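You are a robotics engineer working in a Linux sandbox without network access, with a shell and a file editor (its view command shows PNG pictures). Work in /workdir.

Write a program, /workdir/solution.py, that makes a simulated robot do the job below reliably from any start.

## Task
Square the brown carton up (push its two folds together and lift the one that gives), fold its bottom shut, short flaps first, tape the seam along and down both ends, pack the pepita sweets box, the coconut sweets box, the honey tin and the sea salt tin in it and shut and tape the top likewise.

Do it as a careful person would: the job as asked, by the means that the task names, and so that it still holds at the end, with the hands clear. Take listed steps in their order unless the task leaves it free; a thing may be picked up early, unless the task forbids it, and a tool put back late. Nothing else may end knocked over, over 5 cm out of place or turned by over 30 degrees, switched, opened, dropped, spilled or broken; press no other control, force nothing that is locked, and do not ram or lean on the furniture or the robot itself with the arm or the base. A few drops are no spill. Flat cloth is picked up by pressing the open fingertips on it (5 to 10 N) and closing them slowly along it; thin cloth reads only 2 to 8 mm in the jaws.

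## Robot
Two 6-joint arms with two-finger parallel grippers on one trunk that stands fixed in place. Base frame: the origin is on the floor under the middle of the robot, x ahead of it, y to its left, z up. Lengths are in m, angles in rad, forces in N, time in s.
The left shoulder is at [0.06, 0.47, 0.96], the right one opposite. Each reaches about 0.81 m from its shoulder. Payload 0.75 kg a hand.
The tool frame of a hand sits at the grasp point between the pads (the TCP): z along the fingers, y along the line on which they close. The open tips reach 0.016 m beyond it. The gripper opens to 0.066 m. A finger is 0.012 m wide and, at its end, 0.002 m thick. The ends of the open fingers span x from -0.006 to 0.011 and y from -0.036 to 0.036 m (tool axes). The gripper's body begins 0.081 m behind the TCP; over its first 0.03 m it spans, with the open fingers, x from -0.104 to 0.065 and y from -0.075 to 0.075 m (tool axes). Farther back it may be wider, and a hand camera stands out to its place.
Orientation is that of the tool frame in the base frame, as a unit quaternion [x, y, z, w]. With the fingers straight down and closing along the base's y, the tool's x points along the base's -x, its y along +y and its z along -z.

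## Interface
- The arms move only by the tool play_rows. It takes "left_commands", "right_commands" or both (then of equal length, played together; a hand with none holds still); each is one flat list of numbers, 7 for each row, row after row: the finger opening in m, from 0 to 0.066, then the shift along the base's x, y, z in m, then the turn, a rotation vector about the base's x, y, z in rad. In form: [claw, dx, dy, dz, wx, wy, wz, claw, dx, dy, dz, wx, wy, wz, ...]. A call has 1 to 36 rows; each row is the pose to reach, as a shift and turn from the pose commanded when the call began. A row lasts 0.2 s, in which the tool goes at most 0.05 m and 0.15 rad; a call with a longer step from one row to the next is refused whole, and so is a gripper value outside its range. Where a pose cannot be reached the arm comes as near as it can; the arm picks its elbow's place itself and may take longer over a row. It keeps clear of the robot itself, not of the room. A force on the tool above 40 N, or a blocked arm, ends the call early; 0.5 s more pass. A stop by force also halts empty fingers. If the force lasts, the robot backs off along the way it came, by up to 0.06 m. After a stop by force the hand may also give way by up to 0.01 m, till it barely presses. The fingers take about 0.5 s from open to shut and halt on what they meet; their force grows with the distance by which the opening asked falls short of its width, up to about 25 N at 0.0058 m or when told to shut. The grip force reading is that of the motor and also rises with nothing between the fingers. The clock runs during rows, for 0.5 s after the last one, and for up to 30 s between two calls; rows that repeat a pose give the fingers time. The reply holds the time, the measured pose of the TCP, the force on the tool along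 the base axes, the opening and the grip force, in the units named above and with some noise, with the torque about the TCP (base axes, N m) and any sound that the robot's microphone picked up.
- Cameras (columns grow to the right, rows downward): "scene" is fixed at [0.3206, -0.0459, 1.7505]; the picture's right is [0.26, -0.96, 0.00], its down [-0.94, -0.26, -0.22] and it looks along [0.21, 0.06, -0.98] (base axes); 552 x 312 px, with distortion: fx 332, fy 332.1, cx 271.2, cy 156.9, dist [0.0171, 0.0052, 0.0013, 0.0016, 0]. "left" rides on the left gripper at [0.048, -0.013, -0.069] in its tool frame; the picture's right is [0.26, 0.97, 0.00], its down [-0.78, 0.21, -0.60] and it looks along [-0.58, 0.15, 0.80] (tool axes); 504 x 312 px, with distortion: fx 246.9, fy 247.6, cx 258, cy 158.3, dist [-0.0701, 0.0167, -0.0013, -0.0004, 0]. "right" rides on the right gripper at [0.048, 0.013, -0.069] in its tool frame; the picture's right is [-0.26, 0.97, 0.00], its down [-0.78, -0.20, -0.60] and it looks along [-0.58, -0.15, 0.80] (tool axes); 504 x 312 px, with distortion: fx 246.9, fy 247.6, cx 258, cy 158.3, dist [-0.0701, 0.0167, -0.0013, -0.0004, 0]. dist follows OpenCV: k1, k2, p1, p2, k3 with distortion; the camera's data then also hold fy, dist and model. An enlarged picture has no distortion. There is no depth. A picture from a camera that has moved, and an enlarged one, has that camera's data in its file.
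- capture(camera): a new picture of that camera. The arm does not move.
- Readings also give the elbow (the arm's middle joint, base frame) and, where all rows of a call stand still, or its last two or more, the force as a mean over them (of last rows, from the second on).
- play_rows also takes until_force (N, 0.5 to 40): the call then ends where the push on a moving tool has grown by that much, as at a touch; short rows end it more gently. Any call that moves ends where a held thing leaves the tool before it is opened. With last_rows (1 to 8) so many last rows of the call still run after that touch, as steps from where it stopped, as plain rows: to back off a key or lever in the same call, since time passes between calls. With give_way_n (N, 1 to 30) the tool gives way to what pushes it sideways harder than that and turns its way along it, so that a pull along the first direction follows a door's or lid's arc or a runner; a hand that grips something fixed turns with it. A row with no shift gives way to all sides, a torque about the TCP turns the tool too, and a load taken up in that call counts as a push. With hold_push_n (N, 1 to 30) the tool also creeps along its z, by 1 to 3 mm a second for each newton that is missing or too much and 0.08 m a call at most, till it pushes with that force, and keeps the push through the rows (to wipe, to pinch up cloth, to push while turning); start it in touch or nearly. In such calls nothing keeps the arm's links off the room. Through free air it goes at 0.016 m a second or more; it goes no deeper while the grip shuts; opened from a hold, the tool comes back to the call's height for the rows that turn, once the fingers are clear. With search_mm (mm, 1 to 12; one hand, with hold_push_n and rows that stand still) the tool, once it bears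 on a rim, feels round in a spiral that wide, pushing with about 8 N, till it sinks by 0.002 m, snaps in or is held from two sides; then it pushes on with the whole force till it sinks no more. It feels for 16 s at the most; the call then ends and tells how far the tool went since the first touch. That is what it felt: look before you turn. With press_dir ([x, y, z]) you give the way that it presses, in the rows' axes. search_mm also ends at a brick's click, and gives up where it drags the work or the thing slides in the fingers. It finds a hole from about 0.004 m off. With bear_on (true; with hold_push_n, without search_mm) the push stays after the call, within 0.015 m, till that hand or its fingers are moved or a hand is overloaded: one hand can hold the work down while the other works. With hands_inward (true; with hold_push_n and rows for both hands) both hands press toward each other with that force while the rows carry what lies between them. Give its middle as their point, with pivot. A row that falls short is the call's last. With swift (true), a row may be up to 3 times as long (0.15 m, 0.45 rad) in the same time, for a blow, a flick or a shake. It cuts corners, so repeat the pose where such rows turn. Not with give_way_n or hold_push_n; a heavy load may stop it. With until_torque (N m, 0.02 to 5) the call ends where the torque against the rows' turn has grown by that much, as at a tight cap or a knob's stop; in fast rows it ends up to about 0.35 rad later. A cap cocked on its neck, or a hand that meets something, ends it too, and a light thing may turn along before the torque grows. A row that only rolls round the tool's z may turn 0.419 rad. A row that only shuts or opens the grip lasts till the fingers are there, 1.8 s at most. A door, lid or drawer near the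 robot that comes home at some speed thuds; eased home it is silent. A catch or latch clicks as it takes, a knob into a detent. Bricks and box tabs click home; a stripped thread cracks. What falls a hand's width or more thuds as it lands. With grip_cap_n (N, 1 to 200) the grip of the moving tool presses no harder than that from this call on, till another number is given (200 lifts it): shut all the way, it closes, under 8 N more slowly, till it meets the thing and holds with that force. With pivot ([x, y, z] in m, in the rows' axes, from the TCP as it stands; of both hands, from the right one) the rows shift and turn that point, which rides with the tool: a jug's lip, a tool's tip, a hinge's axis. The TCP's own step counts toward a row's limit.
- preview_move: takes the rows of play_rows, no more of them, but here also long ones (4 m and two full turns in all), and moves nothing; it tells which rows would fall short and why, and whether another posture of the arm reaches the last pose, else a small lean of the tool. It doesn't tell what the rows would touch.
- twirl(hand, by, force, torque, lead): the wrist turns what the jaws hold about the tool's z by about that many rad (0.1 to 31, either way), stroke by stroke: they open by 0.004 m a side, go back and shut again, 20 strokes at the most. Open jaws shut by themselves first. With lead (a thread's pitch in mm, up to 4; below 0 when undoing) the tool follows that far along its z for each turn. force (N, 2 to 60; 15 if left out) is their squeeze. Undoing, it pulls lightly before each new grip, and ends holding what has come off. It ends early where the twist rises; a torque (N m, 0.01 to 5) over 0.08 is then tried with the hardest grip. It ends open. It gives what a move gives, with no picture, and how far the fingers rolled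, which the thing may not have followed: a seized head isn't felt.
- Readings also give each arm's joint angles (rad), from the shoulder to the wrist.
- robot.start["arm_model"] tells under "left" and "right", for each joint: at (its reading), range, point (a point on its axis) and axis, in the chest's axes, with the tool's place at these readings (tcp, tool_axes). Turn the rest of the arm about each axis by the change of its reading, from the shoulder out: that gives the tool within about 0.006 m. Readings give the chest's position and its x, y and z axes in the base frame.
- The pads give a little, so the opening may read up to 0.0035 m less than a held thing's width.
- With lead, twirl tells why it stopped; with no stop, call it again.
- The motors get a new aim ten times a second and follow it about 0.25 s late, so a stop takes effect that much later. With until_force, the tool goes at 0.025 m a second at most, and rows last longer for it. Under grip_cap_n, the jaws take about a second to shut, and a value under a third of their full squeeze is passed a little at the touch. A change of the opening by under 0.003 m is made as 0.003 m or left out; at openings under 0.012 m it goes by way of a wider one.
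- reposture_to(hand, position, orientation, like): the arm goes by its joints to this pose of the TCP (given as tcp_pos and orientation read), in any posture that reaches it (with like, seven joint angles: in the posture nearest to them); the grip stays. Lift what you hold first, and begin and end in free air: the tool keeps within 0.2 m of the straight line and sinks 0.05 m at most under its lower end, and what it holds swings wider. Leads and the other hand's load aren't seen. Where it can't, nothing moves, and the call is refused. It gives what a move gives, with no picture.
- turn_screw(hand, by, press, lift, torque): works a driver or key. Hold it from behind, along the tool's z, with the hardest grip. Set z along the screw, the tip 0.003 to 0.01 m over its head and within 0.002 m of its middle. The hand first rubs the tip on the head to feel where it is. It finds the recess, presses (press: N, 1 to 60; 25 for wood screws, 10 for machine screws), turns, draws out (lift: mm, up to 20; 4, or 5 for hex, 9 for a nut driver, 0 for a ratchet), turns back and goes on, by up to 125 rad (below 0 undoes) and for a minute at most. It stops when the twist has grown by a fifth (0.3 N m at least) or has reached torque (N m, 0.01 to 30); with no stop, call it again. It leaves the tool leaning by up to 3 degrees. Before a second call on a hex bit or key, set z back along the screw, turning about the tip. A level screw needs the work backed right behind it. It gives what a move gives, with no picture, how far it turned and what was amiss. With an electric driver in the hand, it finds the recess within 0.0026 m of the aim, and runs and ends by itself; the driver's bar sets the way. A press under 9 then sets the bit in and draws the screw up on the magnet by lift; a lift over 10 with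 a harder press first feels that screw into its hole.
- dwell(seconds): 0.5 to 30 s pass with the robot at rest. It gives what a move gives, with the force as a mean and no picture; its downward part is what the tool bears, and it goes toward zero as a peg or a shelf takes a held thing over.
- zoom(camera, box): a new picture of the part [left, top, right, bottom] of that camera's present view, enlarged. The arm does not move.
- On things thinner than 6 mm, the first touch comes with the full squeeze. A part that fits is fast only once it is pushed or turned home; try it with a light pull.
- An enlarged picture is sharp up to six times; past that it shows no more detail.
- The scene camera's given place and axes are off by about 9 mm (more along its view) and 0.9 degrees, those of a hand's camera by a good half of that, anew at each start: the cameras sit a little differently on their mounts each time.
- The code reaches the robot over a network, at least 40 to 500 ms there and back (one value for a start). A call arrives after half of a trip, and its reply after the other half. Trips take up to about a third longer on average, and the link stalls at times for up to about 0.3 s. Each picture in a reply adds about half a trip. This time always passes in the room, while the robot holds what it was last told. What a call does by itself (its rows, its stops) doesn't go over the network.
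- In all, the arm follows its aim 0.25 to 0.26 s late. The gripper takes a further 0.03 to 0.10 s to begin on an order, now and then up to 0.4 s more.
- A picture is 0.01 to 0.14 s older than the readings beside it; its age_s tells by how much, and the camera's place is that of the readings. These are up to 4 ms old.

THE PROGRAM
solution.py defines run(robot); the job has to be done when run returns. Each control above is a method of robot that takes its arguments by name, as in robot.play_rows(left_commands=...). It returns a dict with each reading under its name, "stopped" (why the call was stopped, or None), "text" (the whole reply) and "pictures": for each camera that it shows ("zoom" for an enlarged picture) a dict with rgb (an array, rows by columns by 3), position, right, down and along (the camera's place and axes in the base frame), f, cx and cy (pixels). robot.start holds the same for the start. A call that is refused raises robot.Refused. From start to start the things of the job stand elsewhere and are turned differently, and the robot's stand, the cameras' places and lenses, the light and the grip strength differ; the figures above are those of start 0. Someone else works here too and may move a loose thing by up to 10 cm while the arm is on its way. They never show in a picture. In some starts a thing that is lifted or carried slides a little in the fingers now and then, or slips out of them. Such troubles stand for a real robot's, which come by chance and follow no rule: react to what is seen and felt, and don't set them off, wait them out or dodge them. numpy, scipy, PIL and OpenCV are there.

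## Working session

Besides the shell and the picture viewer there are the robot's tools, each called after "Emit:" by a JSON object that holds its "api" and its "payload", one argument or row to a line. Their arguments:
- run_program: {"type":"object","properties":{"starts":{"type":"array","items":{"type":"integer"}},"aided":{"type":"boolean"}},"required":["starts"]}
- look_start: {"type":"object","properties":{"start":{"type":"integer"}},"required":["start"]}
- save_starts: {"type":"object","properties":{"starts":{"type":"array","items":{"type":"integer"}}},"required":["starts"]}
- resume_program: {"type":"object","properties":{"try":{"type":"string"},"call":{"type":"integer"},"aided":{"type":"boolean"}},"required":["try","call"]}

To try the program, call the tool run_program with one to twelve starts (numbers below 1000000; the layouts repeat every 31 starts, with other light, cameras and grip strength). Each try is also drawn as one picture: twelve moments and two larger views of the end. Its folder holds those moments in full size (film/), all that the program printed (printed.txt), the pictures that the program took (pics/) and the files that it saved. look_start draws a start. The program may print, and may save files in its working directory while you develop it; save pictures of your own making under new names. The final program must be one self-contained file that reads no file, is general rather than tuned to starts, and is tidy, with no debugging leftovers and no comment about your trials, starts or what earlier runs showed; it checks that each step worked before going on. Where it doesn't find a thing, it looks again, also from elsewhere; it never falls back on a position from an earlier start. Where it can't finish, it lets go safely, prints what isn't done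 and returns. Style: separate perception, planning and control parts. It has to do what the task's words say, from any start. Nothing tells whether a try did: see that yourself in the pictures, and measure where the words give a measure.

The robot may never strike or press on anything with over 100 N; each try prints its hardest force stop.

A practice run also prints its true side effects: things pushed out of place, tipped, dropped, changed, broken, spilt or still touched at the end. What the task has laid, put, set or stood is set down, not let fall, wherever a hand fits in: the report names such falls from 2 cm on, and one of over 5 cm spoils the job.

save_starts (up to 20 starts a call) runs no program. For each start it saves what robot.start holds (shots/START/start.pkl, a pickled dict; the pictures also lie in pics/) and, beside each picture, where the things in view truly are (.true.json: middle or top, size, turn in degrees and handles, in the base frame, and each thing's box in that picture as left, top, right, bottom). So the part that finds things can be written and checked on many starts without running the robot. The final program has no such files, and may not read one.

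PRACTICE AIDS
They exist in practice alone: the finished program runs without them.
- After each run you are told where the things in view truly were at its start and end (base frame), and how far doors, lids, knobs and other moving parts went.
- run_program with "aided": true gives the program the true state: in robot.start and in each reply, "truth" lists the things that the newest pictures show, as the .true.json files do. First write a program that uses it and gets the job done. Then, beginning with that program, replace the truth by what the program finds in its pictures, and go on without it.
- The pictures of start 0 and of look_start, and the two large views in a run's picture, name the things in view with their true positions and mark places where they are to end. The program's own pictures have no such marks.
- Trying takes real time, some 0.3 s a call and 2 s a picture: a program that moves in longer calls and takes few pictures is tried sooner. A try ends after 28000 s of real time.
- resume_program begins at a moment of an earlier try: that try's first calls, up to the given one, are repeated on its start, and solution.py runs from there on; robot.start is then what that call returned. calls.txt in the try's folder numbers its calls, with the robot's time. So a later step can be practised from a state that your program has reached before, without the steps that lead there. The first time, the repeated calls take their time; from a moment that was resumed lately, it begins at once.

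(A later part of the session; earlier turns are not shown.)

```bash
cd /workdir; cat part/2_shapes.py
```

```text
# ======================================================================================================
# Perception: the things' shapes, and finding them in pictures
# ======================================================================================================

class Solid:
    """A convex prism of one colour. A shape is a list of solids, each with its pose."""

    def __init__(self, outline, low, high, colour=None):
        self.colour = colour
        ring = np.c_[outline, np.zeros(len(outline))]
        ahead = np.roll(ring, -1, 0)
        sides = unit(np.cross(ahead - ring, Z))
        self.normals = np.vstack([sides, Z, -Z])
        self.reaches = np.r_[(sides * ring).sum(1), high, -low]
        self.corners = np.vstack([ring + low * Z, ring + high * Z])
        edges = [(a + z * Z, b + z * Z, side, cap) for z, cap in ((low, -Z), (high, Z))
                 for a, b, side in zip(ring, ahead, sides)]
        edges += zip(ring + low * Z, ring + high * Z, sides, np.roll(sides, 1, 0))
        spacing = length(np.ptp(self.corners, axis=0)) / 50 + 0.004
        self.edges = np.array([(a + (b - a) * part, unit(b - a), one, other) for a, b, one, other in edges
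                               for part in np.linspace(0, 1, int(length(b - a) / spacing) + 3)[1:-1]])
        middle = ring.mean(0)
        rim = np.vstack([ring, (ring + ahead) / 2])[::max(1, len(ring) // 4)] - middle
        self.top = np.vstack([middle + rim * part + high * Z for part in (0.45, 0.85)])

    def entry(self, pose, eye, points):
        """At what part of its length each ray from the eye to a point enters the solid; infinite if never."""
        start, rays = moved(inverse(pose), [eye])[0], (points - eye) @ inverse(pose)[:3, :3].T
        rates = rays @ self.normals.T + 1e-12
        parts = (self.reaches - self.normals @ start) / rates
        enter, leave = np.where(rates < 0, parts, 0).max(1), np.where(rates > 0, parts, np.inf).min(1)
        return np.where(enter < leave, enter, np.inf)


def block(half_x, half_y, low, high, colour=None):
    return Solid([(half_x, half_y), (-half_x, half_y), (-half_x, -half_y), (half_x, -half_y)], low, high, colour)


def cylinder(radius, low, high, colour):
    angles = np.radians(np.arange(0, 360, 15))
    return Solid(1.004 * radius * np.c_[np.cos(angles), np.sin(angles)], low, high, colour)


def placed(shape, pose):
    return [(solid, pose @ own) for solid, own in shape]


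def upright(x, y, z, yaw):
    return shift(x, y, z) @ about_z(yaw)


def spotted(shape, poses, views):
    """For each of many poses, how well the tops of the shape's solids have their colours there."""
    votes, counts = np.zeros(len(poses)), np.zeros(len(poses))
    for solid, own in shape:
        cells, cell = np.unique(np.round(moved(poses @ own, solid.top) / 0.004).astype(int) @ [1, 1024, 1024 ** 2],
                                return_inverse=True)
        points = (((cells[:, None] + 512 * 1025) // [1, 1024, 1024 ** 2]) % 1024 - [512, 512, 0]) * 0.004
        seen = np.array([view.sees(points) for view in views])
        pixels = [np.clip(np.round(view.pixels(points)), 0, view.size - 1).astype(int).T for view in views]
        match = np.array([view.colour(solid.colour)[v, u] for view, (u, v) in zip(views, pixels)])
        votes += (seen * match).sum(0)[cell].reshape(len(poses), -1).mean(1)
        counts += seen.sum(0)[cell].reshape(len(poses), -1).mean(1)
    return votes / (counts + 0.25 * len(shape))


STEPS = np.linspace(-1, 1, 61)


def edge_evidence(shape, view, reach):
    """Look across each visible edge of the shape, as far as `reach`, for a step in the picture.

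    Gives the edge points' numbers, the directions looked along and how edge-like the picture is at STEPS.
    """
    owner = np.concatenate([[i] * len(solid.edges) for i, (solid, _) in enumerate(shape)])
    points = np.vstack([moved(pose, solid.edges[:, 0]) for solid, pose in shape])
    tangent, one, other = np.vstack([solid.edges[:, 1:] @ pose[:3, :3].T for solid, pose in shape]).swapaxes(0, 1)
    rays = unit(points - view.eye)
    fronts = ((one * rays).sum(1) < 0).astype(int) + ((other * rays).sum(1) < 0)
    across = unit(np.cross(tangent, rays))
    across *= np.sign((across * (one + other)).sum(1))[:, None]
    entries = np.array([solid.entry(pose, view.eye, points + 0.0008 * across) for solid, pose in shape])
    entries[owner, np.arange(len(owner))] = np.inf
    used = np.flatnonzero(((fronts == 1) | (fronts == 2) & ((one * other).sum(1) < 0.5)) & (entries.min(0) > 0.997)
                          & view.sees(points) & (np.abs((tangent * rays).sum(1)) < 0.95))
    if not len(used):
        return used, np.zeros((0, 3)), np.zeros((0, len(STEPS)))
    colours = np.array([solid.colour for solid, _ in shape])
    backed = (np.isfinite(entries) & (colours[:, None] == colours[owner])).any(0) | (fronts == 2)
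    line = points[used, None] + across[used, None] * reach * STEPS[:, None]
    pixels = view.pixels(line)
    out = unit(pixels[:, -1:] - pixels[:, :1])
    rises = sum(sampled(view.smooth, pixels + out + k * out[..., ::-1] * [1, -1]) ** 0.5
                - sampled(view.smooth, pixels - out + k * out[..., ::-1] * [1, -1]) ** 0.5 for k in (-2, 0, 2))
    contrast = (length(rises) / 3) ** 2
    inside, outside = np.zeros((2,) + contrast.shape)
    for colour in set(colours[owner[used]]):
        rows = colours[owner[used]] == colour
        inside[rows], outside[rows] = (sampled(view.colour(colour), (pixels + k * out)[rows]) for k in (-2.5, 2.5))
    likely = np.where(backed[used, None], 0.5 * np.maximum(inside, outside), (0.05 + inside) * (1 - 0.8 * outside))
    likely *= view.sees(line[:, ::10].reshape(-1, 3)).reshape(len(used), -1)[:, (np.arange(len(STEPS)) + 5) // 10]
    peak = cv2.dilate(contrast, np.ones((1, 1 + 2 * round(0.045 / reach))))
    return used, across[used], likely * contrast / (peak + 0.035 ** 2)


def fitted(model, guess, spread, views, reaches=(0.024, 0.012, 0.006)):
    """Adjust the numbers of model(numbers), a shape, till its edges lie on those in the pictures.

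    Gives the numbers, their doubts, and for each solid the sum of its edges' evidence and their count.
    """
    def edge_points(values):
        return np.vstack([moved(pose, solid.edges[:, 0]) for solid, pose in model(values)])

    guess, spread = vec(*guess), vec(*spread)
    scaled = np.zeros(len(guess))
    for reach in reaches:
        numbers = guess + scaled * spread
        shape, points = model(numbers), edge_points(numbers)
        rates = np.stack([edge_points(numbers + step) - points for step in np.diag(spread) * 1e-3], -1) * 1e3
        used, across, evidence = map(np.concatenate, zip(*(edge_evidence(shape, view, reach) for view in views)))
        rates = np.einsum('ni,nik->nk', across, rates[used]) / reach
        change = np.zeros(len(guess))
        for width in np.geomspace(0.45, 0.17, 10):
            now = rates @ change
            near = evidence * np.exp(-0.5 * ((STEPS - now[:, None]) / width) ** 2)
            mass = near.sum(1)
            weights = mass / (mass + 0.02 / reach) / (4 * width) ** 2
            firmness = (rates.T * weights) @ rates + np.eye(len(guess))
            change = np.linalg.solve(firmness, rates.T @ (weights * (near @ STEPS) / (mass + 1e-9)) - scaled)
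        scaled = scaled + change
    owner = np.concatenate([[i] * len(solid.edges) for i, (solid, _) in enumerate(shape)])[used]
    support = np.c_[np.bincount(owner, near.max(1, initial=0), len(shape)), np.bincount(owner, None, len(shape))]
    return guess + scaled * spread, spread * np.sqrt(np.diag(np.linalg.inv(firmness))), support


def located(shape, views, around, radius, yaws, step=0.01, height_doubt=1e-4):
    """Search for an upright thing near a point. Gives its pose and how well it matches, from 0 to 1."""
    offsets = np.arange(-round(radius / step), round(radius / step) + 1) * step
    tries = np.array(list(itertools.product(offsets, offsets, [0], yaws))) + np.r_[around, 0]
    votes = spotted(shape, upright(*tries.T), views)
    found, enough = [], 0.75 * votes.max()
    while not found or len(found) < 4 and votes.max() > enough:
        start = tries[votes.argmax()]
        votes[length((tries - start) / [0.03, 0.03, 1, 35]) < 1] = 0
        numbers, _, support = fitted(lambda values: placed(shape, upright(*values)), start,
                                     (0.015, 0.015, height_doubt, 12 if len(yaws) > 1 else 0.01), views)
        edges = support[:, 0].sum() / (support[:, 1].sum() + 10)
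        found.append((upright(*numbers), math.sqrt(edges * spotted(shape, upright(*numbers)[None], views)[0])))
    return max(found, key=lambda pose_and_match: pose_and_match[1])


# The carton's frame lies at its middle: x along the seam, y across it, z toward the end that is worked on.
HALF_LONG, HALF_WIDE, HALF_HIGH, CARD, FLAP = 0.102, 0.072, 0.0505, 0.0035, 0.07
FAR, LEFT, NEAR, RIGHT = range(4)
HINGES = [about_z(90 * i) @ (shift(HALF_WIDE, 0, HALF_HIGH) if i % 2 else shift(HALF_LONG, 0, HALF_HIGH - CARD))
          for i in range(4)]
WALLS = [block(CARD / 2, HALF_WIDE - 0.001, 2 * (CARD - HALF_HIGH), 0, 'card'),
         block(CARD / 2, HALF_LONG - 0.001, -2 * HALF_HIGH, 0, 'card')]
FLAPS = [block(CARD / 2, half - 0.0045, 0, FLAP, 'card') for half in (HALF_WIDE, HALF_LONG)]


class Carton(NamedTuple):
    """The opened carton: its pose, how far the flaps of its two ends are folded in, and how far it is off square."""

    pose: np.ndarray
    upper: tuple = (0, 0, 0, 0)
    lower: tuple = (0, 0, 0, 0)
    skew: float = 0.0

    @property
    def shear(self):
        shear = np.eye(4)
        shear[:2, 1] = math.sin(math.radians(self.skew)), math.cos(math.radians(self.skew))
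        return shear

    @property
    def shape(self):
        ends = (np.eye(4), self.upper), (about_x(180), self.lower)
        flaps = [(FLAPS[i % 2], end @ HINGES[i] @ about_y(-angles[i])) for end, angles in ends for i in range(4)]
        return placed(flaps + [(WALLS[i % 2], HINGES[i]) for i in range(4)], self.shear)


def spun(pose, dx, dy, yaw):
    """The pose shifted level and turned about the upright through its own origin."""
    return at(place_of(pose)) @ upright(dx, dy, 0, yaw) @ at(-place_of(pose)) @ pose


def measured_carton(expected, views, radius, table_front):
    """Fit the carton's place, turn, skew and upper flaps. Gives it and how well it matches, from 0 to 1."""
    def carton(values):
        return Carton(spun(expected.pose, *values[:3]), tuple(values[4:]), expected.lower, values[3])

    def model(values):
        return placed(carton(values).shape, carton(values).pose)

    offsets = np.linspace(-radius, radius, 17)
    tries = np.array(list(itertools.product(offsets, offsets, np.linspace(-400, 400, 9) * radius)))
    tries = tries[expected.pose[0, 3] + tries[:, 0] > table_front]
    votes = spotted(expected.shape, spun(expected.pose, *tries.T), views)
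    found = []
    for start in (np.zeros(3), tries[votes.argmax()]):
        values = np.r_[start, expected.skew, expected.upper]
        for reaches in ((0.035, 0.024), (0.024, 0.012, 0.006)):
            values, _, support = fitted(model, np.r_[values[:4], expected.upper], (0.02, 0.02, 10, 3) + (8,) * 4,
                                        views, reaches)
        found.append((carton(values), support[:, 0].sum() / (support[:, 1].sum() + 20)))
    return max(found, key=lambda carton_and_match: carton_and_match[1])


# The flat carton's frame lies on the table under its left fold, with x along the fold.
FLAT_WIDTH = 0.34
FLAT_CARTON = [(block(HALF_HIGH + FLAP, FLAT_WIDTH / 2, 0, 0.0075, 'card'),
                about_x(-0.9) @ shift(y=-FLAT_WIDTH / 2))]

# The tape gun's frame lies in its middle plane, with x along the handle and z along the roller.
GUN_HALF_THICK, ROLLER_RADIUS = 0.029, 0.012
ROLLER = shift(0.1415, -0.0505)
TAPE_GUN = [(cylinder(0.036, 0.02, 0.026, 'red'), shift(0.038, 0.0095)),
            (block(0.0645, 0.0115, -0.0115, 0.0115, 'red'), shift(-0.0875, -0.018)),
            (cylinder(ROLLER_RADIUS, -0.026, 0.026, 'black'), ROLLER),
            (cylinder(0.053, -0.024, 0.024, 'tape'), shift(0.038, 0.0095))]

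BOARD_HEIGHT = 0.008
BOARD = [(block(0.105, 0.1, 0, BOARD_HEIGHT, 'card'), np.eye(4))]
GOODS = {'pepita sweets box': block(0.0425, 0.024, 0, 0.03, 'lime'),
         'coconut sweets box': block(0.0375, 0.025, 0, 0.04, 'pink'),
         'honey tin': cylinder(0.027, 0, 0.042, 'yellow'),
         'sea salt tin': cylinder(0.027, 0, 0.042, 'blue')}


def yaws_of(name):
    return [0] if name.endswith('tin') else range(0, 180, 15)


NOMINAL_TABLE_Z = 0.73
PLATFORM = block(0.29, 0.7, 0.81, 0.833), shift(-0.11)


def table_extent(views, height):
    """The x of the table's front edge and the y of its right and left edges."""
    xs, ys = np.arange(0.15, 0.9, 0.005), np.arange(-1.05, 0.75, 0.01)
    points = np.stack(np.broadcast_arrays(xs[:, None], ys, height), -1)
    seen = [view.sees(points.reshape(-1, 3)).reshape(len(xs), -1)
            & (sampled(view.smooth, view.pixels(points)).min(2) < 0.9) for view in views]
    votes = sum(mask * sampled(view.colour('table'), view.pixels(points)) for view, mask in zip(views, seen))
    top = cv2.morphologyEx((votes > 0.5 * sum(seen)).astype(np.uint8), cv2.MORPH_OPEN, np.ones((5, 3)))
    _, labels, stats, _ = cv2.connectedComponentsWithStats(top)
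    if len(stats) < 2:
        raise Setback('the table is not to be seen')
    top = labels == 1 + stats[1:, cv2.CC_STAT_AREA].argmax()
    across = ys[top.sum(0) > 0.25 * top.sum(0).max()]
    return xs[top.sum(1) > 0.25 * top.sum(1).max()][0], across[0], across[-1]


def leaflet_extent(marks, table_point):
    """A box round the leaflet that leans back behind the work: its corners and its pose."""
    offsets = marks - table_point
    marks = marks[(offsets > (0.1, -0.45, 0.06)).all(1) & (offsets < (0.5, 0.45, 0.35)).all(1)]
    if len(marks) < 20:
        return [(0.17, -0.3, 0), (0.5, 0.3, 0.3)], at(table_point)
    terms, weights = np.c_[np.ones(len(marks)), marks[:, 2] - table_point[2]], np.ones(len(marks))
    for _ in range(6):
        foot, lean = np.linalg.lstsq(terms * weights[:, None], marks[:, 0] * weights, rcond=None)[0]
        weights = 1 / (1 + ((terms @ (foot, lean) - marks[:, 0]) / 0.015) ** 2)
    right, left = np.percentile(marks[weights > 0.3, 1], (2, 98))
    pose = shift(foot, 0, table_point[2]) @ about_y(math.degrees(math.atan(lean)))
    return [(-0.005, right - 0.04, 0), (0.2, left + 0.04, 0.33)], pose
```

```bash
cd /workdir; cat part/6_lookout.py part/7_job.py tools/dev.py tools/mk tools/dry tools/mock.py tools/lib.py tools/world.py
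```

```text
class Lookout:
    """Takes pictures with the fixed camera and with the free hands, and keeps track of where things are."""

    def __init__(self, rig, planner):
        self.rig, self.planner = rig, planner
        self.overview = View(rig.robot.start['pictures']['scene'], 'scene')
        self.table_z = self.table_front = None
        self.poses, self.shapes = {}, {}

    def go(self, side, q):
        self.rig.travel(side, self.planner.route(side, q))

    def note(self, name, shape, pose):
        self.poses[name], self.shapes[name] = pose, placed(shape, pose)
        self.planner.put_shape(name, self.shapes[name])

    def forget(self, name):
        self.shapes.pop(name, None)
        self.planner.forget(name)

    def hand_view(self, side, q):
        self.go(side, q)
        self.rig.follow({side: self.rig.arms[side].goal}, openings={side: OPEN})
        return self.rig.view(side)

    def scene_view(self, target, radius):
        pixels = self.overview.pixels(target + radius * np.vstack([np.eye(3), -np.eye(3)]) @ self.overview.pose[:3, :3].T)
        half = self.overview.size / 2 * np.clip((np.ptp(pixels, axis=0) / self.overview.size).max(), 1 / 6, 1)
        middle = np.clip(pixels.mean(0), half, self.overview.size - half)
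        return self.rig.view('scene', np.r_[middle - half, middle + half])

    def views_of(self, target, radius, hands, elsewhere=False, steepness=0.5):
        """Pictures of a place from these hands, which keep out of the fixed camera's way, and from that."""
        views = []
        for side in hands:
            arm = self.rig.arms[side]
            q, eyes = self.planner.viewpoints(side, target, 0.16 + radius, 0.34 + radius)
            if len(q):
                centres, radii = arm.kinematics.balls(q, OPEN)
                aside = (length(np.cross(centres - target, unit(self.overview.eye - target))) - radii).min(1)
                way = np.abs(q - arm.q).max(1)
                cost = (np.abs(way - 1.2 * elsewhere) + 30 * np.maximum(radius - aside, 0)
                        + 20 * np.maximum(steepness - unit(eyes - target)[:, 2], 0))
                views.append(self.hand_view(side, q[cost.argmin()]))
        return views + [self.scene_view(target, radius)]

    def screened(self, views, *looked_for):
        for view in views:
            view.screens = [part for name, shape in self.shapes.items() if name not in looked_for for part in shape]
            view.screens.append(PLATFORM)
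        return views

    def survey(self):
        """Calibrate the arms and cameras, then find the table and all that is on it."""
        self.planner.put('table', [(0.18, -1, 0), (1.4, 1, 0.85)])
        self.planner.put('leaflet', [(0.58, -1, 0), (1.4, 1, 1.04)])
        for side in SIDES:
            self.go(side, RESTING)
        size = self.overview.size
        views = [self.rig.view('scene', np.r_[size * corner, size * corner + size / 2])
                 for corner in itertools.product((0, 0.5), repeat=2)]
        views.append(self.scene_view(vec(0.75, -0.2, 0.85), 0.2))
        for stops in (6, 4, 4):
            for side, target in zip(SIDES, (vec(0.55, 0.05, 0.75), vec(0.55, -0.35, 0.75))):
                tour = self.planner.tour(side, [target, vec(0.68, -0.2, 0.8)], stops)
                views += [self.hand_view(side, q) for q in tour]
                self.go(side, RESTING)
            calibration, marks, doubt = calibrated(views)
            if doubt < 0.002:
                break
        else:
            raise Setback('the pictures do not fit together')
        self.rig.adopt(calibration)
        for view, pose in zip(views, calibration.camera_poses(views)):
            view.balls = moved(pose @ inverse(view.pose), view.balls[0]), view.balls[1]
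            view.pose = pose
        self.take_stock(self.screened(views), marks)

    def take_stock(self, views, marks):
        front, right, left = table_extent(views, NOMINAL_TABLE_Z)
        middle = vec(front + 0.2, (left + right) / 2, NOMINAL_TABLE_Z)
        pose, _ = located(FLAT_CARTON, views, middle + 0.17 * Y, 0.18, range(-45, 46, 6), 0.015, 0.01)
        self.note('carton', FLAT_CARTON, pose)
        self.table_z = middle[2] = pose[2, 3]
        self.table_front, right, left = table_extent(views, self.table_z)
        self.planner.put('table', [(self.table_front, right, 0), (1.4, left, self.table_z)])
        self.planner.put('leaflet', *leaflet_extent(marks, middle))
        pose, _ = located(TAPE_GUN, views, middle + [0, -0.3, GUN_HALF_THICK], 0.25, range(-50, 51, 10), 0.012)
        self.note('tape gun', TAPE_GUN, pose)
        for name, solid in GOODS.items():
            pose, _ = located([(solid, np.eye(4))], views, middle + [0, 0.33, BOARD_HEIGHT], 0.27, yaws_of(name))
            self.note(name, [(solid, np.eye(4))], pose)
        among = np.mean([place_of(self.poses[name]) for name in GOODS], 0) - BOARD_HEIGHT * Z
        self.note('board', BOARD, located(BOARD, self.screened(views), among, 0.05, range(0, 180, 6))[0])

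    def find(self, name, shape, hands, yaws, radius, height_doubt=1e-4):
        """Look for an upright thing around its last known place, and again from elsewhere if need be."""
        last, views = self.poses[name], []
        middle = np.mean([moved(pose, solid.corners).mean(0) for solid, pose in placed(shape, last)], 0)
        for look in range(3):
            views = self.screened(views[:-1] + self.views_of(middle, radius + 0.04 * look, hands, look > 0), name)
            pose, match = located(shape, views, place_of(last), 0.12 + 0.08 * look, yaws, height_doubt=height_doubt)
            if match > 0.45:
                self.note(name, shape, pose)
                return pose
        raise Setback(f'the {name} is not to be seen')

    def find_carton(self, expected, hands=SIDES, radius=0.12):
        """Look for the opened carton, which is expected to be as given but may stand elsewhere."""
        views = []
        for look in range(3):
            views = views[:-1] + self.views_of(place_of(expected.pose), 0.17 + 0.03 * look, hands, look > 0)
            carton, match = measured_carton(expected, self.screened(views, 'carton'), radius, self.table_front)
            if match > 0.3:
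                self.note('carton', carton.shape, carton.pose)
                return carton
        raise Setback('the carton is not as it should be')


# ======================================================================================================
# The job
# ======================================================================================================

class Job:
    def __init__(self, robot):
        self.rig = Rig(robot)
        self.planner = Planner(self.rig.arms)
        self.lookout = Lookout(self.rig, self.planner)
        self.left, self.right = self.rig.arms.values()
        self.carton = self.gun_grip = None
        self.done = 0

    def ease(self, side, path, opening=0.03, touching=('carton',)):
        return self.planner.rated(side, path, opening, touching)[0]

    def approach(self, side, path, opening, touching=('carton',)):
        """Bring a hand to the start of a path, in a posture from which it can follow all of it."""
        ease, q = self.planner.rated(side, path, opening, touching)
        if ease < -0.3:
            raise Setback(f'the {side} hand has no room or reach')
        self.rig.arms[side].opening = opening
        self.lookout.go(side, q)

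    def grasp(self, side, path, opening, touching, width, force=200, clear=0.06):
        """Close a hand on a thing of about this width at the start of the path along which it is to go."""
        self.approach(side, joined(backed(path[0], clear), path), opening, touching)
        self.rig.move(side, backed(path[0], 0.6 * clear))
        self.rig.settle(side)
        self.rig.move(side, path[0], 0.06)
        self.rig.grip(side, 0, force)
        if abs(self.rig.arms[side].width + 0.002 - width) > 0.005:
            raise Setback(f'the {side} hand has missed the {touching[0]}')


def run(robot):
    Job(robot).run()


# ---------------------------------------------------------------- development only
import base64, io, pickle, sys, time, traceback, zlib
np.set_printoptions(precision=3, suppress=True, linewidth=200)
DEV = dict(n=0, log=[], truth={}, marks={}, t=0)


class _P(pickle.Pickler):
    def persistent_id(self, o):
        if isinstance(o, Spy): return 'robot'
        if isinstance(o, type) and globals().get(o.__name__) is o and o.__module__ == Rig.__module__: return o.__name__
        if isinstance(o, np.ndarray) and o.size > 100000: return 'none'


class _U(pickle.Unpickler):
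    def persistent_load(self, k): return DEV['robot'] if k == 'robot' else None if k == 'none' else globals()[k]


def freeze(o):
    b = io.BytesIO(); _P(b).dump(o); return zlib.compress(b.getvalue())


def thaw(b): return _U(io.BytesIO(zlib.decompress(b))).load()


def where():
    return '>'.join('%s:%d' % (f.name, f.lineno) if f.lineno > JOB_LINE else f.name for f in traceback.extract_stack() if f.filename == Rig.play.__code__.co_filename and f.lineno < DEV_LINE and f.name not in ('run', 'call', 'play', 'follow', '<listcomp>'))


class Spy:
    def __init__(s, robot):
        s.r, s.start, s.Refused = robot, robot.start, robot.Refused
        s.note('start', {}, robot.start)

    def note(s, name, kw, r):
        for t in r.get('truth', []): DEV['truth'][t['name'].replace('brown carton ', '')] = t
        e = {k: v for k, v in r.items() if k not in ('pictures', 'text', 'arm_model')}
        DEV['t'] = r.get('t', DEV['t'])
        e.update(n=DEV['n'], name=name, where=where())
        if 'job' in DEV: e['arms'] = {k: (a.goal, a.pose, a.push, a.opening) for k, a in DEV['job'].rig.arms.items() if 'left_tcp_pos' not in r or a.read(r) is None}
        DEV['log'].append(e)

    def __getattr__(s, name):
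        def f(**kw):
            DEV['n'] += 1
            try: r = getattr(s.r, name)(**kw)
            except s.Refused as e:
                print(DEV['n'], 'REFUSED', name, str(e)[:200], where()); raise
            s.note(name, kw, r)
            return r
        return f


def mark(tag):
    DEV['marks'][DEV['n']] = freeze((DEV['job'], DEV['truth'])); DEV['log'][-1].setdefault('tags', []).append(tag)


def angles(T):
    return ' '.join(''.join(w[0] for w in n.replace('brown carton ', '').replace('back', 'K').split()).upper() + '=%d' % round(t['now']) for n, t in sorted(T.items()) if 'now' in t and abs(t['now']) > 1 and 'back wall' not in n and 'right wall' not in n)


def state(tag=''):
    T = {t['name']: t for t in DEV['log'][-1].get('truth', [])}; j = DEV['job']
    print(DEV['n'], tag, angles(T), *[(a.force.round(0).astype(int), (place_of(a.pose - a.goal) * 1e3).round().astype(int))[k] for a in (j.left, j.right) for k in (0, 1)])


_view = Rig.view
def _logged_view(self, *a):
    v = _view(self, *a); DEV['log'][-1]['view'] = v; return v
Rig.view = _logged_view
_init = Setback.__init__
def _told(self, *a):
    _init(self, *a); print(DEV['n'], 'SETBACK', str(self)[:160], where())
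Setback.__init__ = _told


def run(robot):
    DEV['n'] = RESUME[0] if RESUME else 0
    robot = DEV['robot'] = Spy(robot)
    if RESUME and RESUME[1]:
        job, DEV['truth'] = thaw(base64.b64decode(RESUME[1]))
    else:
        if 'scene' not in robot.start['pictures']:
            robot.start = {**robot.start, 'pictures': robot.capture(camera='scene')['pictures']}
        job = Job(robot)
    DEV['job'] = job
    try:
        main(job) if 'main' in globals() else job.run()
    except Exception:
        print(''.join(traceback.format_exc().splitlines(True)[-7:]))
    finally:
        mark('end')
        for e in DEV['log']:
            if 'view' in e: e['view']._colours = {}
        open('log.bin', 'wb').write(freeze((DEV['log'], DEV['marks'])))
        print('calls', DEV['n'], 't', DEV['t'])
#!/usr/bin/env python3
"""mk final | mk [exp.py] [run[/start]:call]  -> solution.py"""
import sys, base64, py_compile
exec(open('/workdir/tools/lib.py').read()); os.chdir('/workdir')
src = ''.join(open(f).read() for f in sorted(glob.glob('part/*.py')))
if 'final' not in sys.argv:
    res = None
    for a in sys.argv[1:]:
        if ':' in a:
            r, n = a.split(':'); r = tuple(map(int, r.split('/')))
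            res = int(n), base64.b64encode(load(*r)[1][int(n)]) if r[0] > 46 else None
    src += 'RESUME = %r\nJOB_LINE, DEV_LINE = %d, %d\n' % (res, src[:src.index('class Job')].count('\n'), src.count('\n'))
    src += ''.join(open(f).read() for f in ['tools/dev.py'] + [a for a in sys.argv[1:] if a.endswith('.py')])
open('solution.py', 'w').write(src); py_compile.compile('solution.py', doraise=True)
#!/usr/bin/env python3
"""dry START... -- run solution.py on a kinematic mock; perception returns what is expected"""
import sys, os, signal, glob, json, pickle
signal.alarm(560)
G = dict(__name__='sol', glob=glob, json=json, os=os); exec(compile(open('/workdir/solution.py').read(), 'solution.py', 'exec'), G)
exec(open('/workdir/tools/world.py').read().split('\n', 1)[1], G); exec(open('/workdir/tools/mock.py').read(), G)
os.makedirs('/tmp/dry', exist_ok=True); os.chdir('/tmp/dry')
for st in sys.argv[1:]:
    print('--', st, end=' '); G['DEV'].update(log=[], marks={}); G['DEV'].pop('job', 0); G['run'](G['Mock'](int(st)))
class Mock:
    class Refused(Exception): pass
    def __init__(s, st):
        s.st = st; s.start = pickle.load(open('/workdir/shots/%d/start.pkl' % st, 'rb')); s.r = dict(s.start, stopped=None, heard='rip snap'); s.t = 0
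        s.r['truth'] = json.load(open('/workdir/shots/3/pics/000_scene.true.json'))['things']; s.held = {k: 0 for k in SIDES}
    def out(s):
        for k, a in DEV['job'].rig.arms.items():
            s.r[k + '_joint angles'] = np.insert(a.goal_q, 2, 0)
            if a.opening > s.held[k]: s.held[k] = 0
            s.r[k + '_grip_width'] = max(a.opening, s.held[k])
        return dict(s.r, t=round(s.t))
    def play_rows(s, **kw):
        for k in SIDES:
            if k + '_commands' in kw:
                rows = np.reshape(kw[k + '_commands'], (-1, 7)); assert np.isfinite(rows).all() and 0 <= rows[0, 0] <= OPEN
                f = sys._getframe()
                while f and f.f_code.co_name != 'grasp': f = f.f_back
                if f and rows[0, 0] == 0: s.held[k] = f.f_locals['width'] - .002
        s.t += .7 + .2 * len(rows); return s.out()
    def reposture_to(s, **kw): s.t += 2.5; return s.out()
    def dwell(s, seconds): s.t += seconds; return s.out()
    def capture(s, camera): s.t += 1; return dict(pictures=s.start['pictures'])
    def zoom(s, camera, box): s.t += 1; return dict(pictures=dict(zoom=s.start['pictures'][camera]))
def calibrated(views): return Calibration(), None, 0
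Lookout.take_stock = lambda self, *a: furnish(self, self.rig.robot.r.st)
def located(shape, views, around, *a, **k): return sys._getframe(1).f_locals['last'], 1
def measured_carton(expected, *a): return expected, 1
import glob, json, pickle, os, sys, time
for _f in sorted(glob.glob('/workdir/part/*.py')):
    exec(compile(open(_f).read(), _f, 'exec'))
np.set_printoptions(precision=4, suppress=True, linewidth=200)
def rundir(n, st=None): return glob.glob('/workdir/runs/%03d_%s' % (n, '*' if st is None else 'start%d' % st))[0]
def save(path, ims, cols=3):
    h, w = max(i.shape[0] for i in ims), max(i.shape[1] for i in ims)
    ims = [np.pad(i, [(0, h - i.shape[0]), (0, w - i.shape[1]), (0, 0)]) for i in ims]
    ims += [ims[0] * 0] * (-len(ims) % cols)
    cv2.imwrite(path, np.vstack([np.hstack(ims[i:i + cols]) for i in range(0, len(ims), cols)])[:, :, ::-1])
def overlay(view, shape, im=None, k=1):
    im = cv2.resize(view.rgb, None, fx=k, fy=k, interpolation=cv2.INTER_CUBIC) if im is None else im
    used, _, ev = edge_evidence(shape, view, 0.006)
    P = np.vstack([moved(p, s.edges[:, 0]) for s, p in shape])[used]
    for (u, v), e in zip((view.pixels(P) + 0.5) * k - 0.5, ev[:, 25:36].max(1, initial=0)):
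        cv2.circle(im, (int(u * 16), int(v * 16)), 12, (0, 255, 255) if e > 0.25 else (255, 0, 255), -1, cv2.LINE_AA, 4)
    return im
import io, zlib
class _U(pickle.Unpickler):
    def persistent_load(self, k): return globals().get(k)
def thaw(b): return _U(io.BytesIO(zlib.decompress(b))).load()
def load(n, st=None): return thaw(open(rundir(n, st) + '/log.bin', 'rb').read())
def views(n, st=None, lo=0, hi=9999):
    """{call: View}"""
    out = {}; es = [e for e in load(n, st)[0] if 'view' in e]
    fs = sorted(glob.glob(rundir(n, st) + '/pics/*.png'), key=lambda f: int(os.path.basename(f).split('_')[0]))[-len(es):]
    for e, f in zip(es, fs):
        if lo <= e['n'] <= hi:
            v = out[e['n']] = e['view']; v.rgb = cv2.imread(f)[:, :, ::-1].copy(); v.smooth = cv2.GaussianBlur(v.rgb.astype(np.float32) / 255, (0, 0), 0.7); v.entry = e
    return out
exec(open('/workdir/tools/lib.py').read())
def layout(st):
    """true-ish layout of a saved start"""
    f='/workdir/shots/%d/layout.pkl'%st
    if os.path.exists(f): return pickle.load(open(f,'rb'))
    S=pickle.load(open('/workdir/shots/%d/start.pkl'%st,'rb')); T={}
    for c in ('left','right','scene'):
        T.update({t['name']:t for t in json.load(open('/workdir/shots/%d/pics/000_%s.true.json'%(st,c)))['things']})
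    v=View(S['pictures']['scene'],'scene'); v.balls=tuple(map(np.concatenate,zip(*[Arm(s,S).balls() for s in SIDES]))); v.screens=[PLATFORM]
    P={n:upright(*T[n]['centre'][:2],.738,T[n]['yaw']) for n in GOODS}
    t=T.get('brown carton')
    P['carton']=upright(*t['centre'][:2],.73,t['yaw']+90)@shift(y=.1) if t else located(FLAT_CARTON,[v],vec(.56,-.06,.73),.08,range(-30,31,5))[0]
    c=place_of(P['carton']@shift(y=-.1)); t=T.get('red tape gun')
    P['tape gun']=upright(*t['centre'],t['yaw']) if t else located(TAPE_GUN,[v],c+[.04,-.38,.029],.08,range(-8,13,4))[0]
    P['board']=upright(*np.mean([place_of(P[n]) for n in GOODS],0)[:2],.73,T['honey tin']['yaw'])
    front={2:.33,19:.235,18:.21,4:.21,5:.33,13:.27}.get(st) or table_extent([v],.73)[0]
    pickle.dump((P,front),open(f,'wb')); return P,front
def furnish(lookout,st):
    P,front=layout(st); pl=lookout.planner; y=(P['carton']@shift(y=-.1))[1,3]
    lookout.table_z,lookout.table_front=.73,front
    pl.put('table',[(front,y-.65,0),(1.4,y+.55,.73)]); pl.put('leaflet',[(-.005,y-.25,0),(.2,y+.25,.33)],shift(front+.41,0,.73)@about_y(29))
    for n,p in P.items(): lookout.note(n,{'carton':FLAT_CARTON,'tape gun':TAPE_GUN,'board':BOARD}.get(n) or [(GOODS[n],np.eye(4))],p)
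def world(st):
    class R: start=pickle.load(open('/workdir/shots/%d/start.pkl'%st,'rb'))
    rig=Rig(R); lo=Lookout(rig,Planner(rig.arms)); furnish(lo,st); return lo
def why(pl,s,path,opening=.02,touching=('carton',)):
    """digit = ease; r reach, s singular, 4/6 -> f/t, c collision, e elbow"""
    e=pl.rated(s,path,opening,touching)[0]
    if e>0: return str(min(9,int(e*10)))
    path=joined(path); out=[]
    for q in pl.arms[s].kinematics.postures(filled_in([joined(path[0],path)],.02,6)[0]):
        if not np.isfinite(q).all() or q[:,2].min()<.38: return '.'
        sl=np.r_[np.minimum(q-JOINT_LOW,JOINT_HIGH-q).min(0)-.03-(abs(np.diff(q,axis=0)).max(0)>3),abs(q[:,4]).min()-STRAIGHT_WRIST,pl.clearance(s,q,opening,touching).min()]
        out.append((sl.min(),'wSefbtsc'[sl.argmin()]))
    return max(out)[1]
```

```bash
cd /workdir; cat exp/f1.py exp/f2.py
```

```text
def gun_state(job, tag):
    t = DEV['truth']['red tape gun']; R = job.right.pose[:3, :3]
    v = R.T @ (np.array(t['centre']) - t['handles'][0])
    print(DEV['n'], tag, t['centre'], 'droop %.0f twist %.0f' % (math.degrees(math.atan2(v[2], v[0])), math.degrees(math.asin(-v[1] / length(v))) - 11), job.right.force, job.right.width, job.rig.sounds[-30:]); job.rig.sounds = ''

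def main(job):
    rig, lo, pl = job.rig, job.lookout, job.planner
    rig.adopt(Calibration(np.array(CAL))); lo.overview.pose = rig.calibration.camera_poses([lo.overview])[0]
    lo.table_z, lo.table_front = .727, .325
    pl.put('table', [(.325, -.7, 0), (1.4, .5, .727)]); pl.put('leaflet', [(-.005, -.32, 0), (.2, .18, .33)], shift(.74, 0, .73) @ about_y(29))
    c = Carton(upright(.407, -.088, .727 + ON_FLAPS, 2), (90,) * 4); lo.note('carton', c.shape, c.pose)
    lo.note('tape gun', TAPE_GUN, upright(.563, -.465, .756, 6))
    job.carton = c = lo.find_carton(c, ['right'], .04); print(place_of(c.pose), yaw_of(c.pose), np.round(c.upper), c.skew)
    g = lo.find('tape gun', TAPE_GUN, ['right'], range(-60, 40, 10), .18); print(place_of(g), yaw_of(g))
    h = g @ ON_HANDLE @ about_z(180); h2 = spun(h, -.04, -.03, -32)
    job.grasp('right', slid(h, h2), .05, ['tape gun'], .023)
    rig.move('right', slid(h, h2)); rig.grip('right', .05); rig.move('right', raised(h2, .07))
    lo.note('tape gun', TAPE_GUN, h2 @ inverse(h) @ g)
    g = lo.find('tape gun', TAPE_GUN, ['right'], range(-60, 40, 10), .18); print(place_of(g), yaw_of(g))
    up = hoisting(g); way = joined(raised(up[-1], .05), c.pose @ shift(y=-.16) @ roller_at(.15, -.05, 70), c.pose @ roller_at(.14, -.06, 80))
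    print(job.ease('right', joined(up, way) @ ON_HANDLE, .02, ['tape gun', 'carton']))
    job.grasp('right', joined(up, way) @ ON_HANDLE, .05, ['tape gun'], .023); gun_state(job, 'grasp')
    for k in range(0, 16, 4):
        rig.move('right', up[k:k + 4] @ ON_HANDLE); gun_state(job, k)
        job.right.load = [(6, .25 + .02 * k, place_of(inverse(ON_HANDLE) @ shift(.02)))]
    rig.move('right', way @ ON_HANDLE); gun_state(job, 'there')
    rig.view('right'); lo.scene_view(place_of(way[-1]), .2); mark('ready'); print('mark', DEV['n'])
    def to(*gs, push):
        rig.move('right', c.pose @ roller_at(*np.array(gs).T) @ ON_HANDLE, .04, c.pose[:3, :3] @ push); gun_state(job, gs[-1])
    to((.1, -.06, 80), push=(-5, 0, 0))
    to((.1, -.005, 80), push=(-5, 0, 0))
    to((.08, .004, 76), push=(0, 0, -7))
    to((.03, .004, 65), push=(0, 0, -7))
    rig.view('right'); lo.scene_view(place_of(c.pose), .2)
CAL = [-0.01085, 0.00704, -0.00327, 0.05597, 0.01369, -0.09953, 5e-05, 0.00089, -0.00019, -0.00043, -0.00131, 0.00236, 0.00187, 0.00051, 0.00413, 0.00872, -0.00335, 0.00146, -0.00898, 0.00226, 0.00156, 0.01305, 0.03798, -0.03521, 8e-05, -0.00077, -0.00021, 0.00202, 0.00216, -0.00196, -0.00011, 0.00165, -0.00683, -0.00266, 0.0004, 0.00159, 0.00248, 0.00322, -0.015, -0.01171, 0.01013, -0.00059]

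def gun_state(job, tag):
    t = DEV['truth']['red tape gun']; R = job.right.pose[:3, :3]
    v = R.T @ (np.array(t['centre']) - t['handles'][0])
    print(DEV['n'], tag, t['centre'], 'droop %.0f twist %.0f' % (math.degrees(math.atan2(v[2], v[0])), math.degrees(math.asin(-v[1] / length(v))) - 11), job.right.force, job.right.width, job.rig.sounds[-30:]); job.rig.sounds = ''

def main(job):
    rig, lo, pl, c = job.rig, job.lookout, job.planner, job.carton
    def to(*gs, push):
        rig.move('right', c.pose @ roller_at(*np.array(gs).T) @ ON_HANDLE, .04, c.pose[:3, :3] @ push)
        print((place_of(inverse(c.pose) @ job.right.pose @ inverse(ON_HANDLE) @ ROLLER) * 1e3 - [0, 0, 53.5]).round(), DEV['log'][-1]['right_ft_torque'][1], end=' '); gun_state(job, gs[-1])
    to((.112, -.06, 80), push=(-4, 0, 0))
    to((.112, .004, 80), push=(-4, 0, 2))
    to((.108, .014, 78), (.09, .016, 72), push=(-2, 0, 0))
    to((.08, .01, 68), push=(-2, 0, -6))
    to((.03, .008, 60), push=(-2, 0, -7))
    p = job.left.goal
    rig.move('left', joined(raised(p, .05), shift(0, .09, .05) @ p))
    to((-.04, .008, 48), (-.1, .008, 36), push=(-2, 0, -6))
    job.approach('left', c.pose @ joined(raised(beside_seam(), .03), beside_seam()), 0)
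    rig.move('left', c.pose @ beside_seam(), .05, -12 * Z); state()
    to((-.115, .005, 36), (-.118, -.01, 36), push=(0, 0, -2))
    to((-.112, -.015, 36), push=(4, 0, -2))
    to((-.112, -.06, 36), push=(4, 0, -2))
    for a in (48, 56, 64, 72):
        to((-.115, -.062, a), push=(4, 0, -2))
        if 'snap' in str(DEV['log'][-1].get('heard')): break
    to((-.15, -.06, 55), (-.15, .03, 50), push=(0, 0, 0))
    rig.move('left', raised(job.left.goal, .05)); rig.move('right', shift(.08, -.2, .03) @ job.right.goal)
    lo.views_of(place_of(c.pose @ shift(-.1)), .12, ['left'], steepness=0)
```

```bash
cd /workdir; cat part/1_perception.py
```

```text
# ======================================================================================================
# Perception: pictures
# ======================================================================================================

# Each colour's range of hue, of saturation and of brightness.
COLOURS = {
    'card': ((20, 44), (0.28, 0.75), (0.03, 1.1)),
    'tape': ((20, 40), (0.61, 1.1), (0.1, 1.1)),
    'yellow': ((36, 54), (0.6, 1.1), (0.2, 1.1)),
    'lime': ((58, 110), (0.28, 1.1), (0.1, 1.1)),
    'blue': ((190, 235), (0.25, 1.1), (0.1, 1.1)),
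    'pink': ((-30, 16), (0.16, 1.1), (0.1, 1.1)),
    'red': ((-12, 15), (0.45, 1.1), (0.1, 1.1)),
    'black': ((-200, 200), (-1, 2), (-1, 0.24)),
    'table': ((62, 170), (0.05, 0.34), (0.14, 1.1)),
}


def within(value, low, high, softness):
    return np.clip(np.minimum(value - low, high - value) / softness + 0.5, 0, 1)


class View:
    """A picture with its camera's pose, and what stood in front of the things when it was taken."""

    def __init__(self, picture, camera, joints=None):
        self.camera, self.joints = camera, joints
        self.rgb = np.ascontiguousarray(picture['rgb'], np.uint8)
        self.size = vec(self.rgb.shape[1], self.rgb.shape[0])
        self.focal = vec(picture['f'], picture.get('fy') or picture['f'])
        self.middle = vec(picture['cx'], picture['cy'])
        self.distortion = np.zeros(5) if picture.get('dist') is None else vec(*picture['dist'])
        self.told_pose = at(picture['position'])
        axes = np.column_stack([picture['right'], picture['down'], picture['along']])
        self.told_pose[:3, :3] = Rotation.from_matrix(axes).as_matrix()
        self.pose = self.told_pose
        self.balls = np.zeros((0, 3)), np.zeros(0)
        self.screens = []
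        self.smooth = cv2.GaussianBlur(self.rgb.astype(np.float32) / 255, (0, 0), 0.7)
        self._colours = {}

    @property
    def eye(self):
        return place_of(self.pose)

    def pixels(self, points):
        local = (points - self.eye) @ self.pose[:3, :3]
        x, y = np.moveaxis(local[..., :2] / np.maximum(local[..., 2:], 1e-4), -1, 0).clip(-9, 9)
        k1, k2, p1, p2, _ = self.distortion
        r2 = np.minimum(x * x + y * y, 2.5)
        gain = 1 + k1 * r2 + k2 * r2 * r2 + 2 * p1 * y + 2 * p2 * x
        return np.stack([x * gain + p2 * r2, y * gain + p1 * r2], -1) * self.focal + self.middle

    def slopes(self, pixels):
        """The directions of the pixels' rays, as x / z and y / z in the camera's axes."""
        lens = np.eye(3)
        lens[:2, :2], lens[:2, 2] = np.diag(self.focal), self.middle
        return cv2.undistortPoints(np.asarray(pixels, float)[:, None], lens, self.distortion)[:, 0]

    def sees(self, points):
        """Whether each point is in the picture and not behind the robot or a screen."""
        pixels = self.pixels(points)
        rays = points - self.eye
        seen = ((pixels > 2) & (pixels < self.size - 3)).all(-1) & (rays @ self.pose[:3, 2] > 0.02)
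        centres, radii = self.balls[0] - self.eye, self.balls[1] * 1.15
        apart = length(centres) > radii + 0.012
        centres, radii = centres[apart], radii[apart]
        along = unit(rays) @ centres.T
        crossed = (length(centres) ** 2 - along ** 2 < radii ** 2) & (along > 0) & (along < length(rays)[:, None])
        for solid, pose in self.screens:
            seen &= ~(solid.entry(pose, self.eye, points) < 1)
        return seen & ~crossed.any(1)

    def colour(self, name):
        """How well each pixel has the colour, from 0 to 1. Overexposed ones are judged leniently."""
        if name not in self._colours:
            hue, saturation, brightness = cv2.split(cv2.cvtColor(self.smooth, cv2.COLOR_RGB2HSV))
            hues, saturations, brightnesses = COLOURS[name]
            glare = within(brightness, 0.985, 2, 0.02)
            leeway = np.ptp(hues) / 2 + (0 if name == 'table' else 20) * glare
            self._colours[name] = (within(wrapped(hue - np.mean(hues)), -leeway, leeway, 5)
                                   * within(saturation * (1 + 0.6 * glare), saturations[0], 9, 0.07)
                                   * within(saturation, -9, saturations[1], 0.07)
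                                   * within(brightness, *brightnesses, 0.06)).astype(np.float32)
        return self._colours[name]


def sampled(image, pixels):
    return cv2.remap(image, pixels.astype(np.float32), None, cv2.INTER_LINEAR, borderMode=cv2.BORDER_REPLICATE)


# ======================================================================================================
# Perception: where the arms and the cameras truly are
# ======================================================================================================

class Calibration:
    """The errors of both arms and of all three cameras, found from pictures of the same marks."""

    ARM = [0.015] * 3 + [0.05] * 3 + [0.002] * 3 + [0.007] * 3
    HAND_CAMERA = [0.004, 0.004, 0.007] + [0.006] * 3
    SPREAD = np.array((ARM + HAND_CAMERA) * 2 + [0.012] * 3 + [0.015] * 3)
    FIRST = {'left': 0, 'right': 18, 'scene': 24}

    def __init__(self, errors=np.zeros(42)):
        self.errors = errors

    def arm(self, side):
        return Kinematics(side, self.errors[self.FIRST[side]:][:12])

    def camera_poses(self, views):
        poses = np.array([view.told_pose for view in views])
        for camera in {view.camera for view in views}:
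            own = [i for i, view in enumerate(views) if view.camera == camera]
            error = self.errors[self.FIRST[camera] + 12:][:6]
            carrier = np.eye(4)
            if camera != 'scene':
                q = np.array([views[i].joints for i in own])
                carrier = self.arm(camera).hand(q) @ inverse(Kinematics(camera).hand(q))
            poses[own] = carrier @ poses[own] @ at(error[:3]) @ turned(error[3:])
        return poses


def marks_in(view):
    """Distinct spots of a picture, away from the dark robot: their rays' slopes and their looks."""
    grey = (255 * (cv2.cvtColor(view.rgb, cv2.COLOR_RGB2GRAY) / 255) ** 0.7).astype(np.uint8)
    dark = ((view.smooth.max(2) < 0.36) & (np.ptp(view.smooth, axis=2) < 0.06)).astype(np.uint8)
    dark = cv2.dilate(cv2.erode(dark, np.ones((9, 9))), np.ones((19, 19)))
    spots, looks = cv2.SIFT_create(1200, contrastThreshold=0.02).detectAndCompute(grey, 1 - dark)
    if len(spots) < 2:
        return np.zeros((2, 2)), np.zeros((2, 128))
    return view.slopes(np.array([spot.pt for spot in spots]) - 0.25), np.sqrt(looks / looks.sum(1, keepdims=True))


def paired(view_a, marks_a, view_b, marks_b):
    """The marks that two pictures share, as pairs of their numbers."""
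    likeness = marks_a[1] @ marks_b[1].T
    best = likeness.argmax(1)
    second, first = np.partition(likeness, -2, axis=1)[:, -2:].T
    a = np.flatnonzero((likeness.argmax(0)[best] == np.arange(len(best))) & (1 - first < 0.64 * (1 - second)))
    rays = [unit(np.c_[slopes, np.ones(len(a))] @ view.pose[:3, :3].T)
            for view, slopes in ((view_a, marks_a[0][a]), (view_b, marks_b[0][best[a]]))]
    a = a[np.abs(np.cross(*rays) @ unit(view_b.eye - view_a.eye)) < 0.15]
    if len(a) >= 12 and length(view_b.eye - view_a.eye) > 0.01:
        _, fits = cv2.findEssentialMat(marks_a[0][a], marks_b[0][best[a]], np.eye(3), cv2.USAC_MAGSAC, 0.999, 0.005)
        if fits is not None and fits.sum() >= 12:
            return np.c_[a, best[a]][fits[:, 0] > 0]
    return np.zeros((0, 2), int)


def sightings(views):
    """For each sighting of a mark that three or more pictures show: the picture, the mark and the slopes."""
    marks = [marks_in(view) for view in views]
    first = np.cumsum([0] + [len(slopes) for slopes, _ in marks])
    picture = np.repeat(np.arange(len(views)), np.diff(first))
    pairs = [paired(views[i], marks[i], views[j], marks[j]) + first[[i, j]]
             for i, j in itertools.combinations(range(len(views)), 2)]
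    mark, members = np.arange(first[-1]), {}
    for i, j in np.vstack(sorted(pairs, key=len, reverse=True)):
        one, other = members.get(mark[i], {picture[i]: i}), members.get(mark[j], {picture[j]: j})
        if not one.keys() & other.keys():
            mark[list(other.values())] = mark[i]
            members[mark[i]] = {**one, **other}
    kept = np.bincount(mark)[mark] >= 3
    return picture[kept], np.unique(mark[kept], return_inverse=True)[1], np.vstack([s for s, _ in marks])[kept]


def summed_by(index, values):
    sums = np.zeros((index.max() + 1,) + values.shape[1:])
    np.add.at(sums, index, values)
    return sums


def block_rows(blocks, columns, count):
    """A sparse matrix with one block in each block row."""
    shape = len(blocks) * blocks.shape[1], count * blocks.shape[2]
    return sparse.bsr_matrix((blocks, columns, np.arange(len(blocks) + 1)), shape=shape).tocsr()


def camera_rates(errors, views):
    """The cameras' poses, and how they shift and turn with each of the errors."""
    poses = Calibration(errors).camera_poses(views)
    nudged = np.array([Calibration(errors + step).camera_poses(views) for step in np.eye(len(errors)) * 1e-5])
    spin = (nudged @ inverse(poses))[..., (2, 0, 1), (1, 2, 0)]
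    return poses, np.concatenate([place_of(nudged - poses), spin], -1).reshape(len(errors), -1).T / 1e-5


def calibrated(views):
    """Bundle adjustment. Gives the calibration, the well seen marks, and the largest doubt about a joint."""
    picture, mark, slopes = sightings(views)
    if len(mark) < 300:
        return Calibration(), np.zeros((0, 3)), math.inf
    focal = np.array([view.focal[0] for view in views])[picture]
    errors, count, prior = np.zeros(42), mark.max() + 1, Calibration.SPREAD ** -2.0
    poses = Calibration().camera_poses(views)[picture]
    rays = unit(np.einsum('nij,nj->ni', poses[:, :3, :3], np.c_[slopes, np.ones(len(mark))]))
    across = 1.002 * np.eye(3) - rays[:, :, None] * rays[:, None]
    points = np.linalg.solve(summed_by(mark, across), summed_by(mark, across @ (place_of(poses) + rays)[..., None]))
    points = points[..., 0]
    for scale in (20, 20, 10, 10, 5, 3, 2, 1, 1, 0.7, 0.7, 0.7, 0.7):
        poses, rates = camera_rates(errors, views)
        to_camera = np.swapaxes(poses[picture, :3, :3], 1, 2)
        rays = points[mark] - place_of(poses)[picture]
        local = np.einsum('nij,nj->ni', to_camera, rays)
        depth = np.maximum(local[:, 2:], 0.05)
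        miss = local[:, :2] / depth - slopes
        off = length(miss) * focal / scale
        weight = (local[:, 2] > 0.05) * focal / scale / np.sqrt(1 + off ** 2) / (1 + (off / 3) ** 2)
        by_point = to_camera[:, :2] - (local[:, :2] / depth)[..., None] * to_camera[:, 2:]
        by_point *= (weight[:, None] / depth)[..., None]
        by_pose = block_rows(np.concatenate([-by_point, np.cross(by_point, rays[:, None])], 2), picture, len(views))
        doubts = np.linalg.inv(np.eye(3) + summed_by(mark, np.swapaxes(by_point, 1, 2) @ by_point))
        by_point, give = block_rows(by_point, mark, count), block_rows(doubts, np.arange(count), count)
        miss = (miss * weight[:, None]).ravel()
        mixed, pull = by_pose.T @ by_point, by_point.T @ miss
        firmness = rates.T @ ((by_pose.T @ by_pose - mixed @ give @ mixed.T) @ rates) + np.diag(prior)
        step = -np.linalg.solve(firmness, rates.T @ (by_pose.T @ miss - mixed @ (give @ pull)) + errors * prior)
        errors = errors + step
        points = points - (give @ (pull + mixed.T @ (rates @ step))).reshape(-1, 3)
    points = points[(np.trace(doubts, axis1=1, axis2=2) < 0.012 ** 2) & (summed_by(mark, off < 1.5) >= 3)]
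    return Calibration(errors), points, np.sqrt(np.diag(np.linalg.inv(firmness)))[[3, 4, 21, 22]].max()
```

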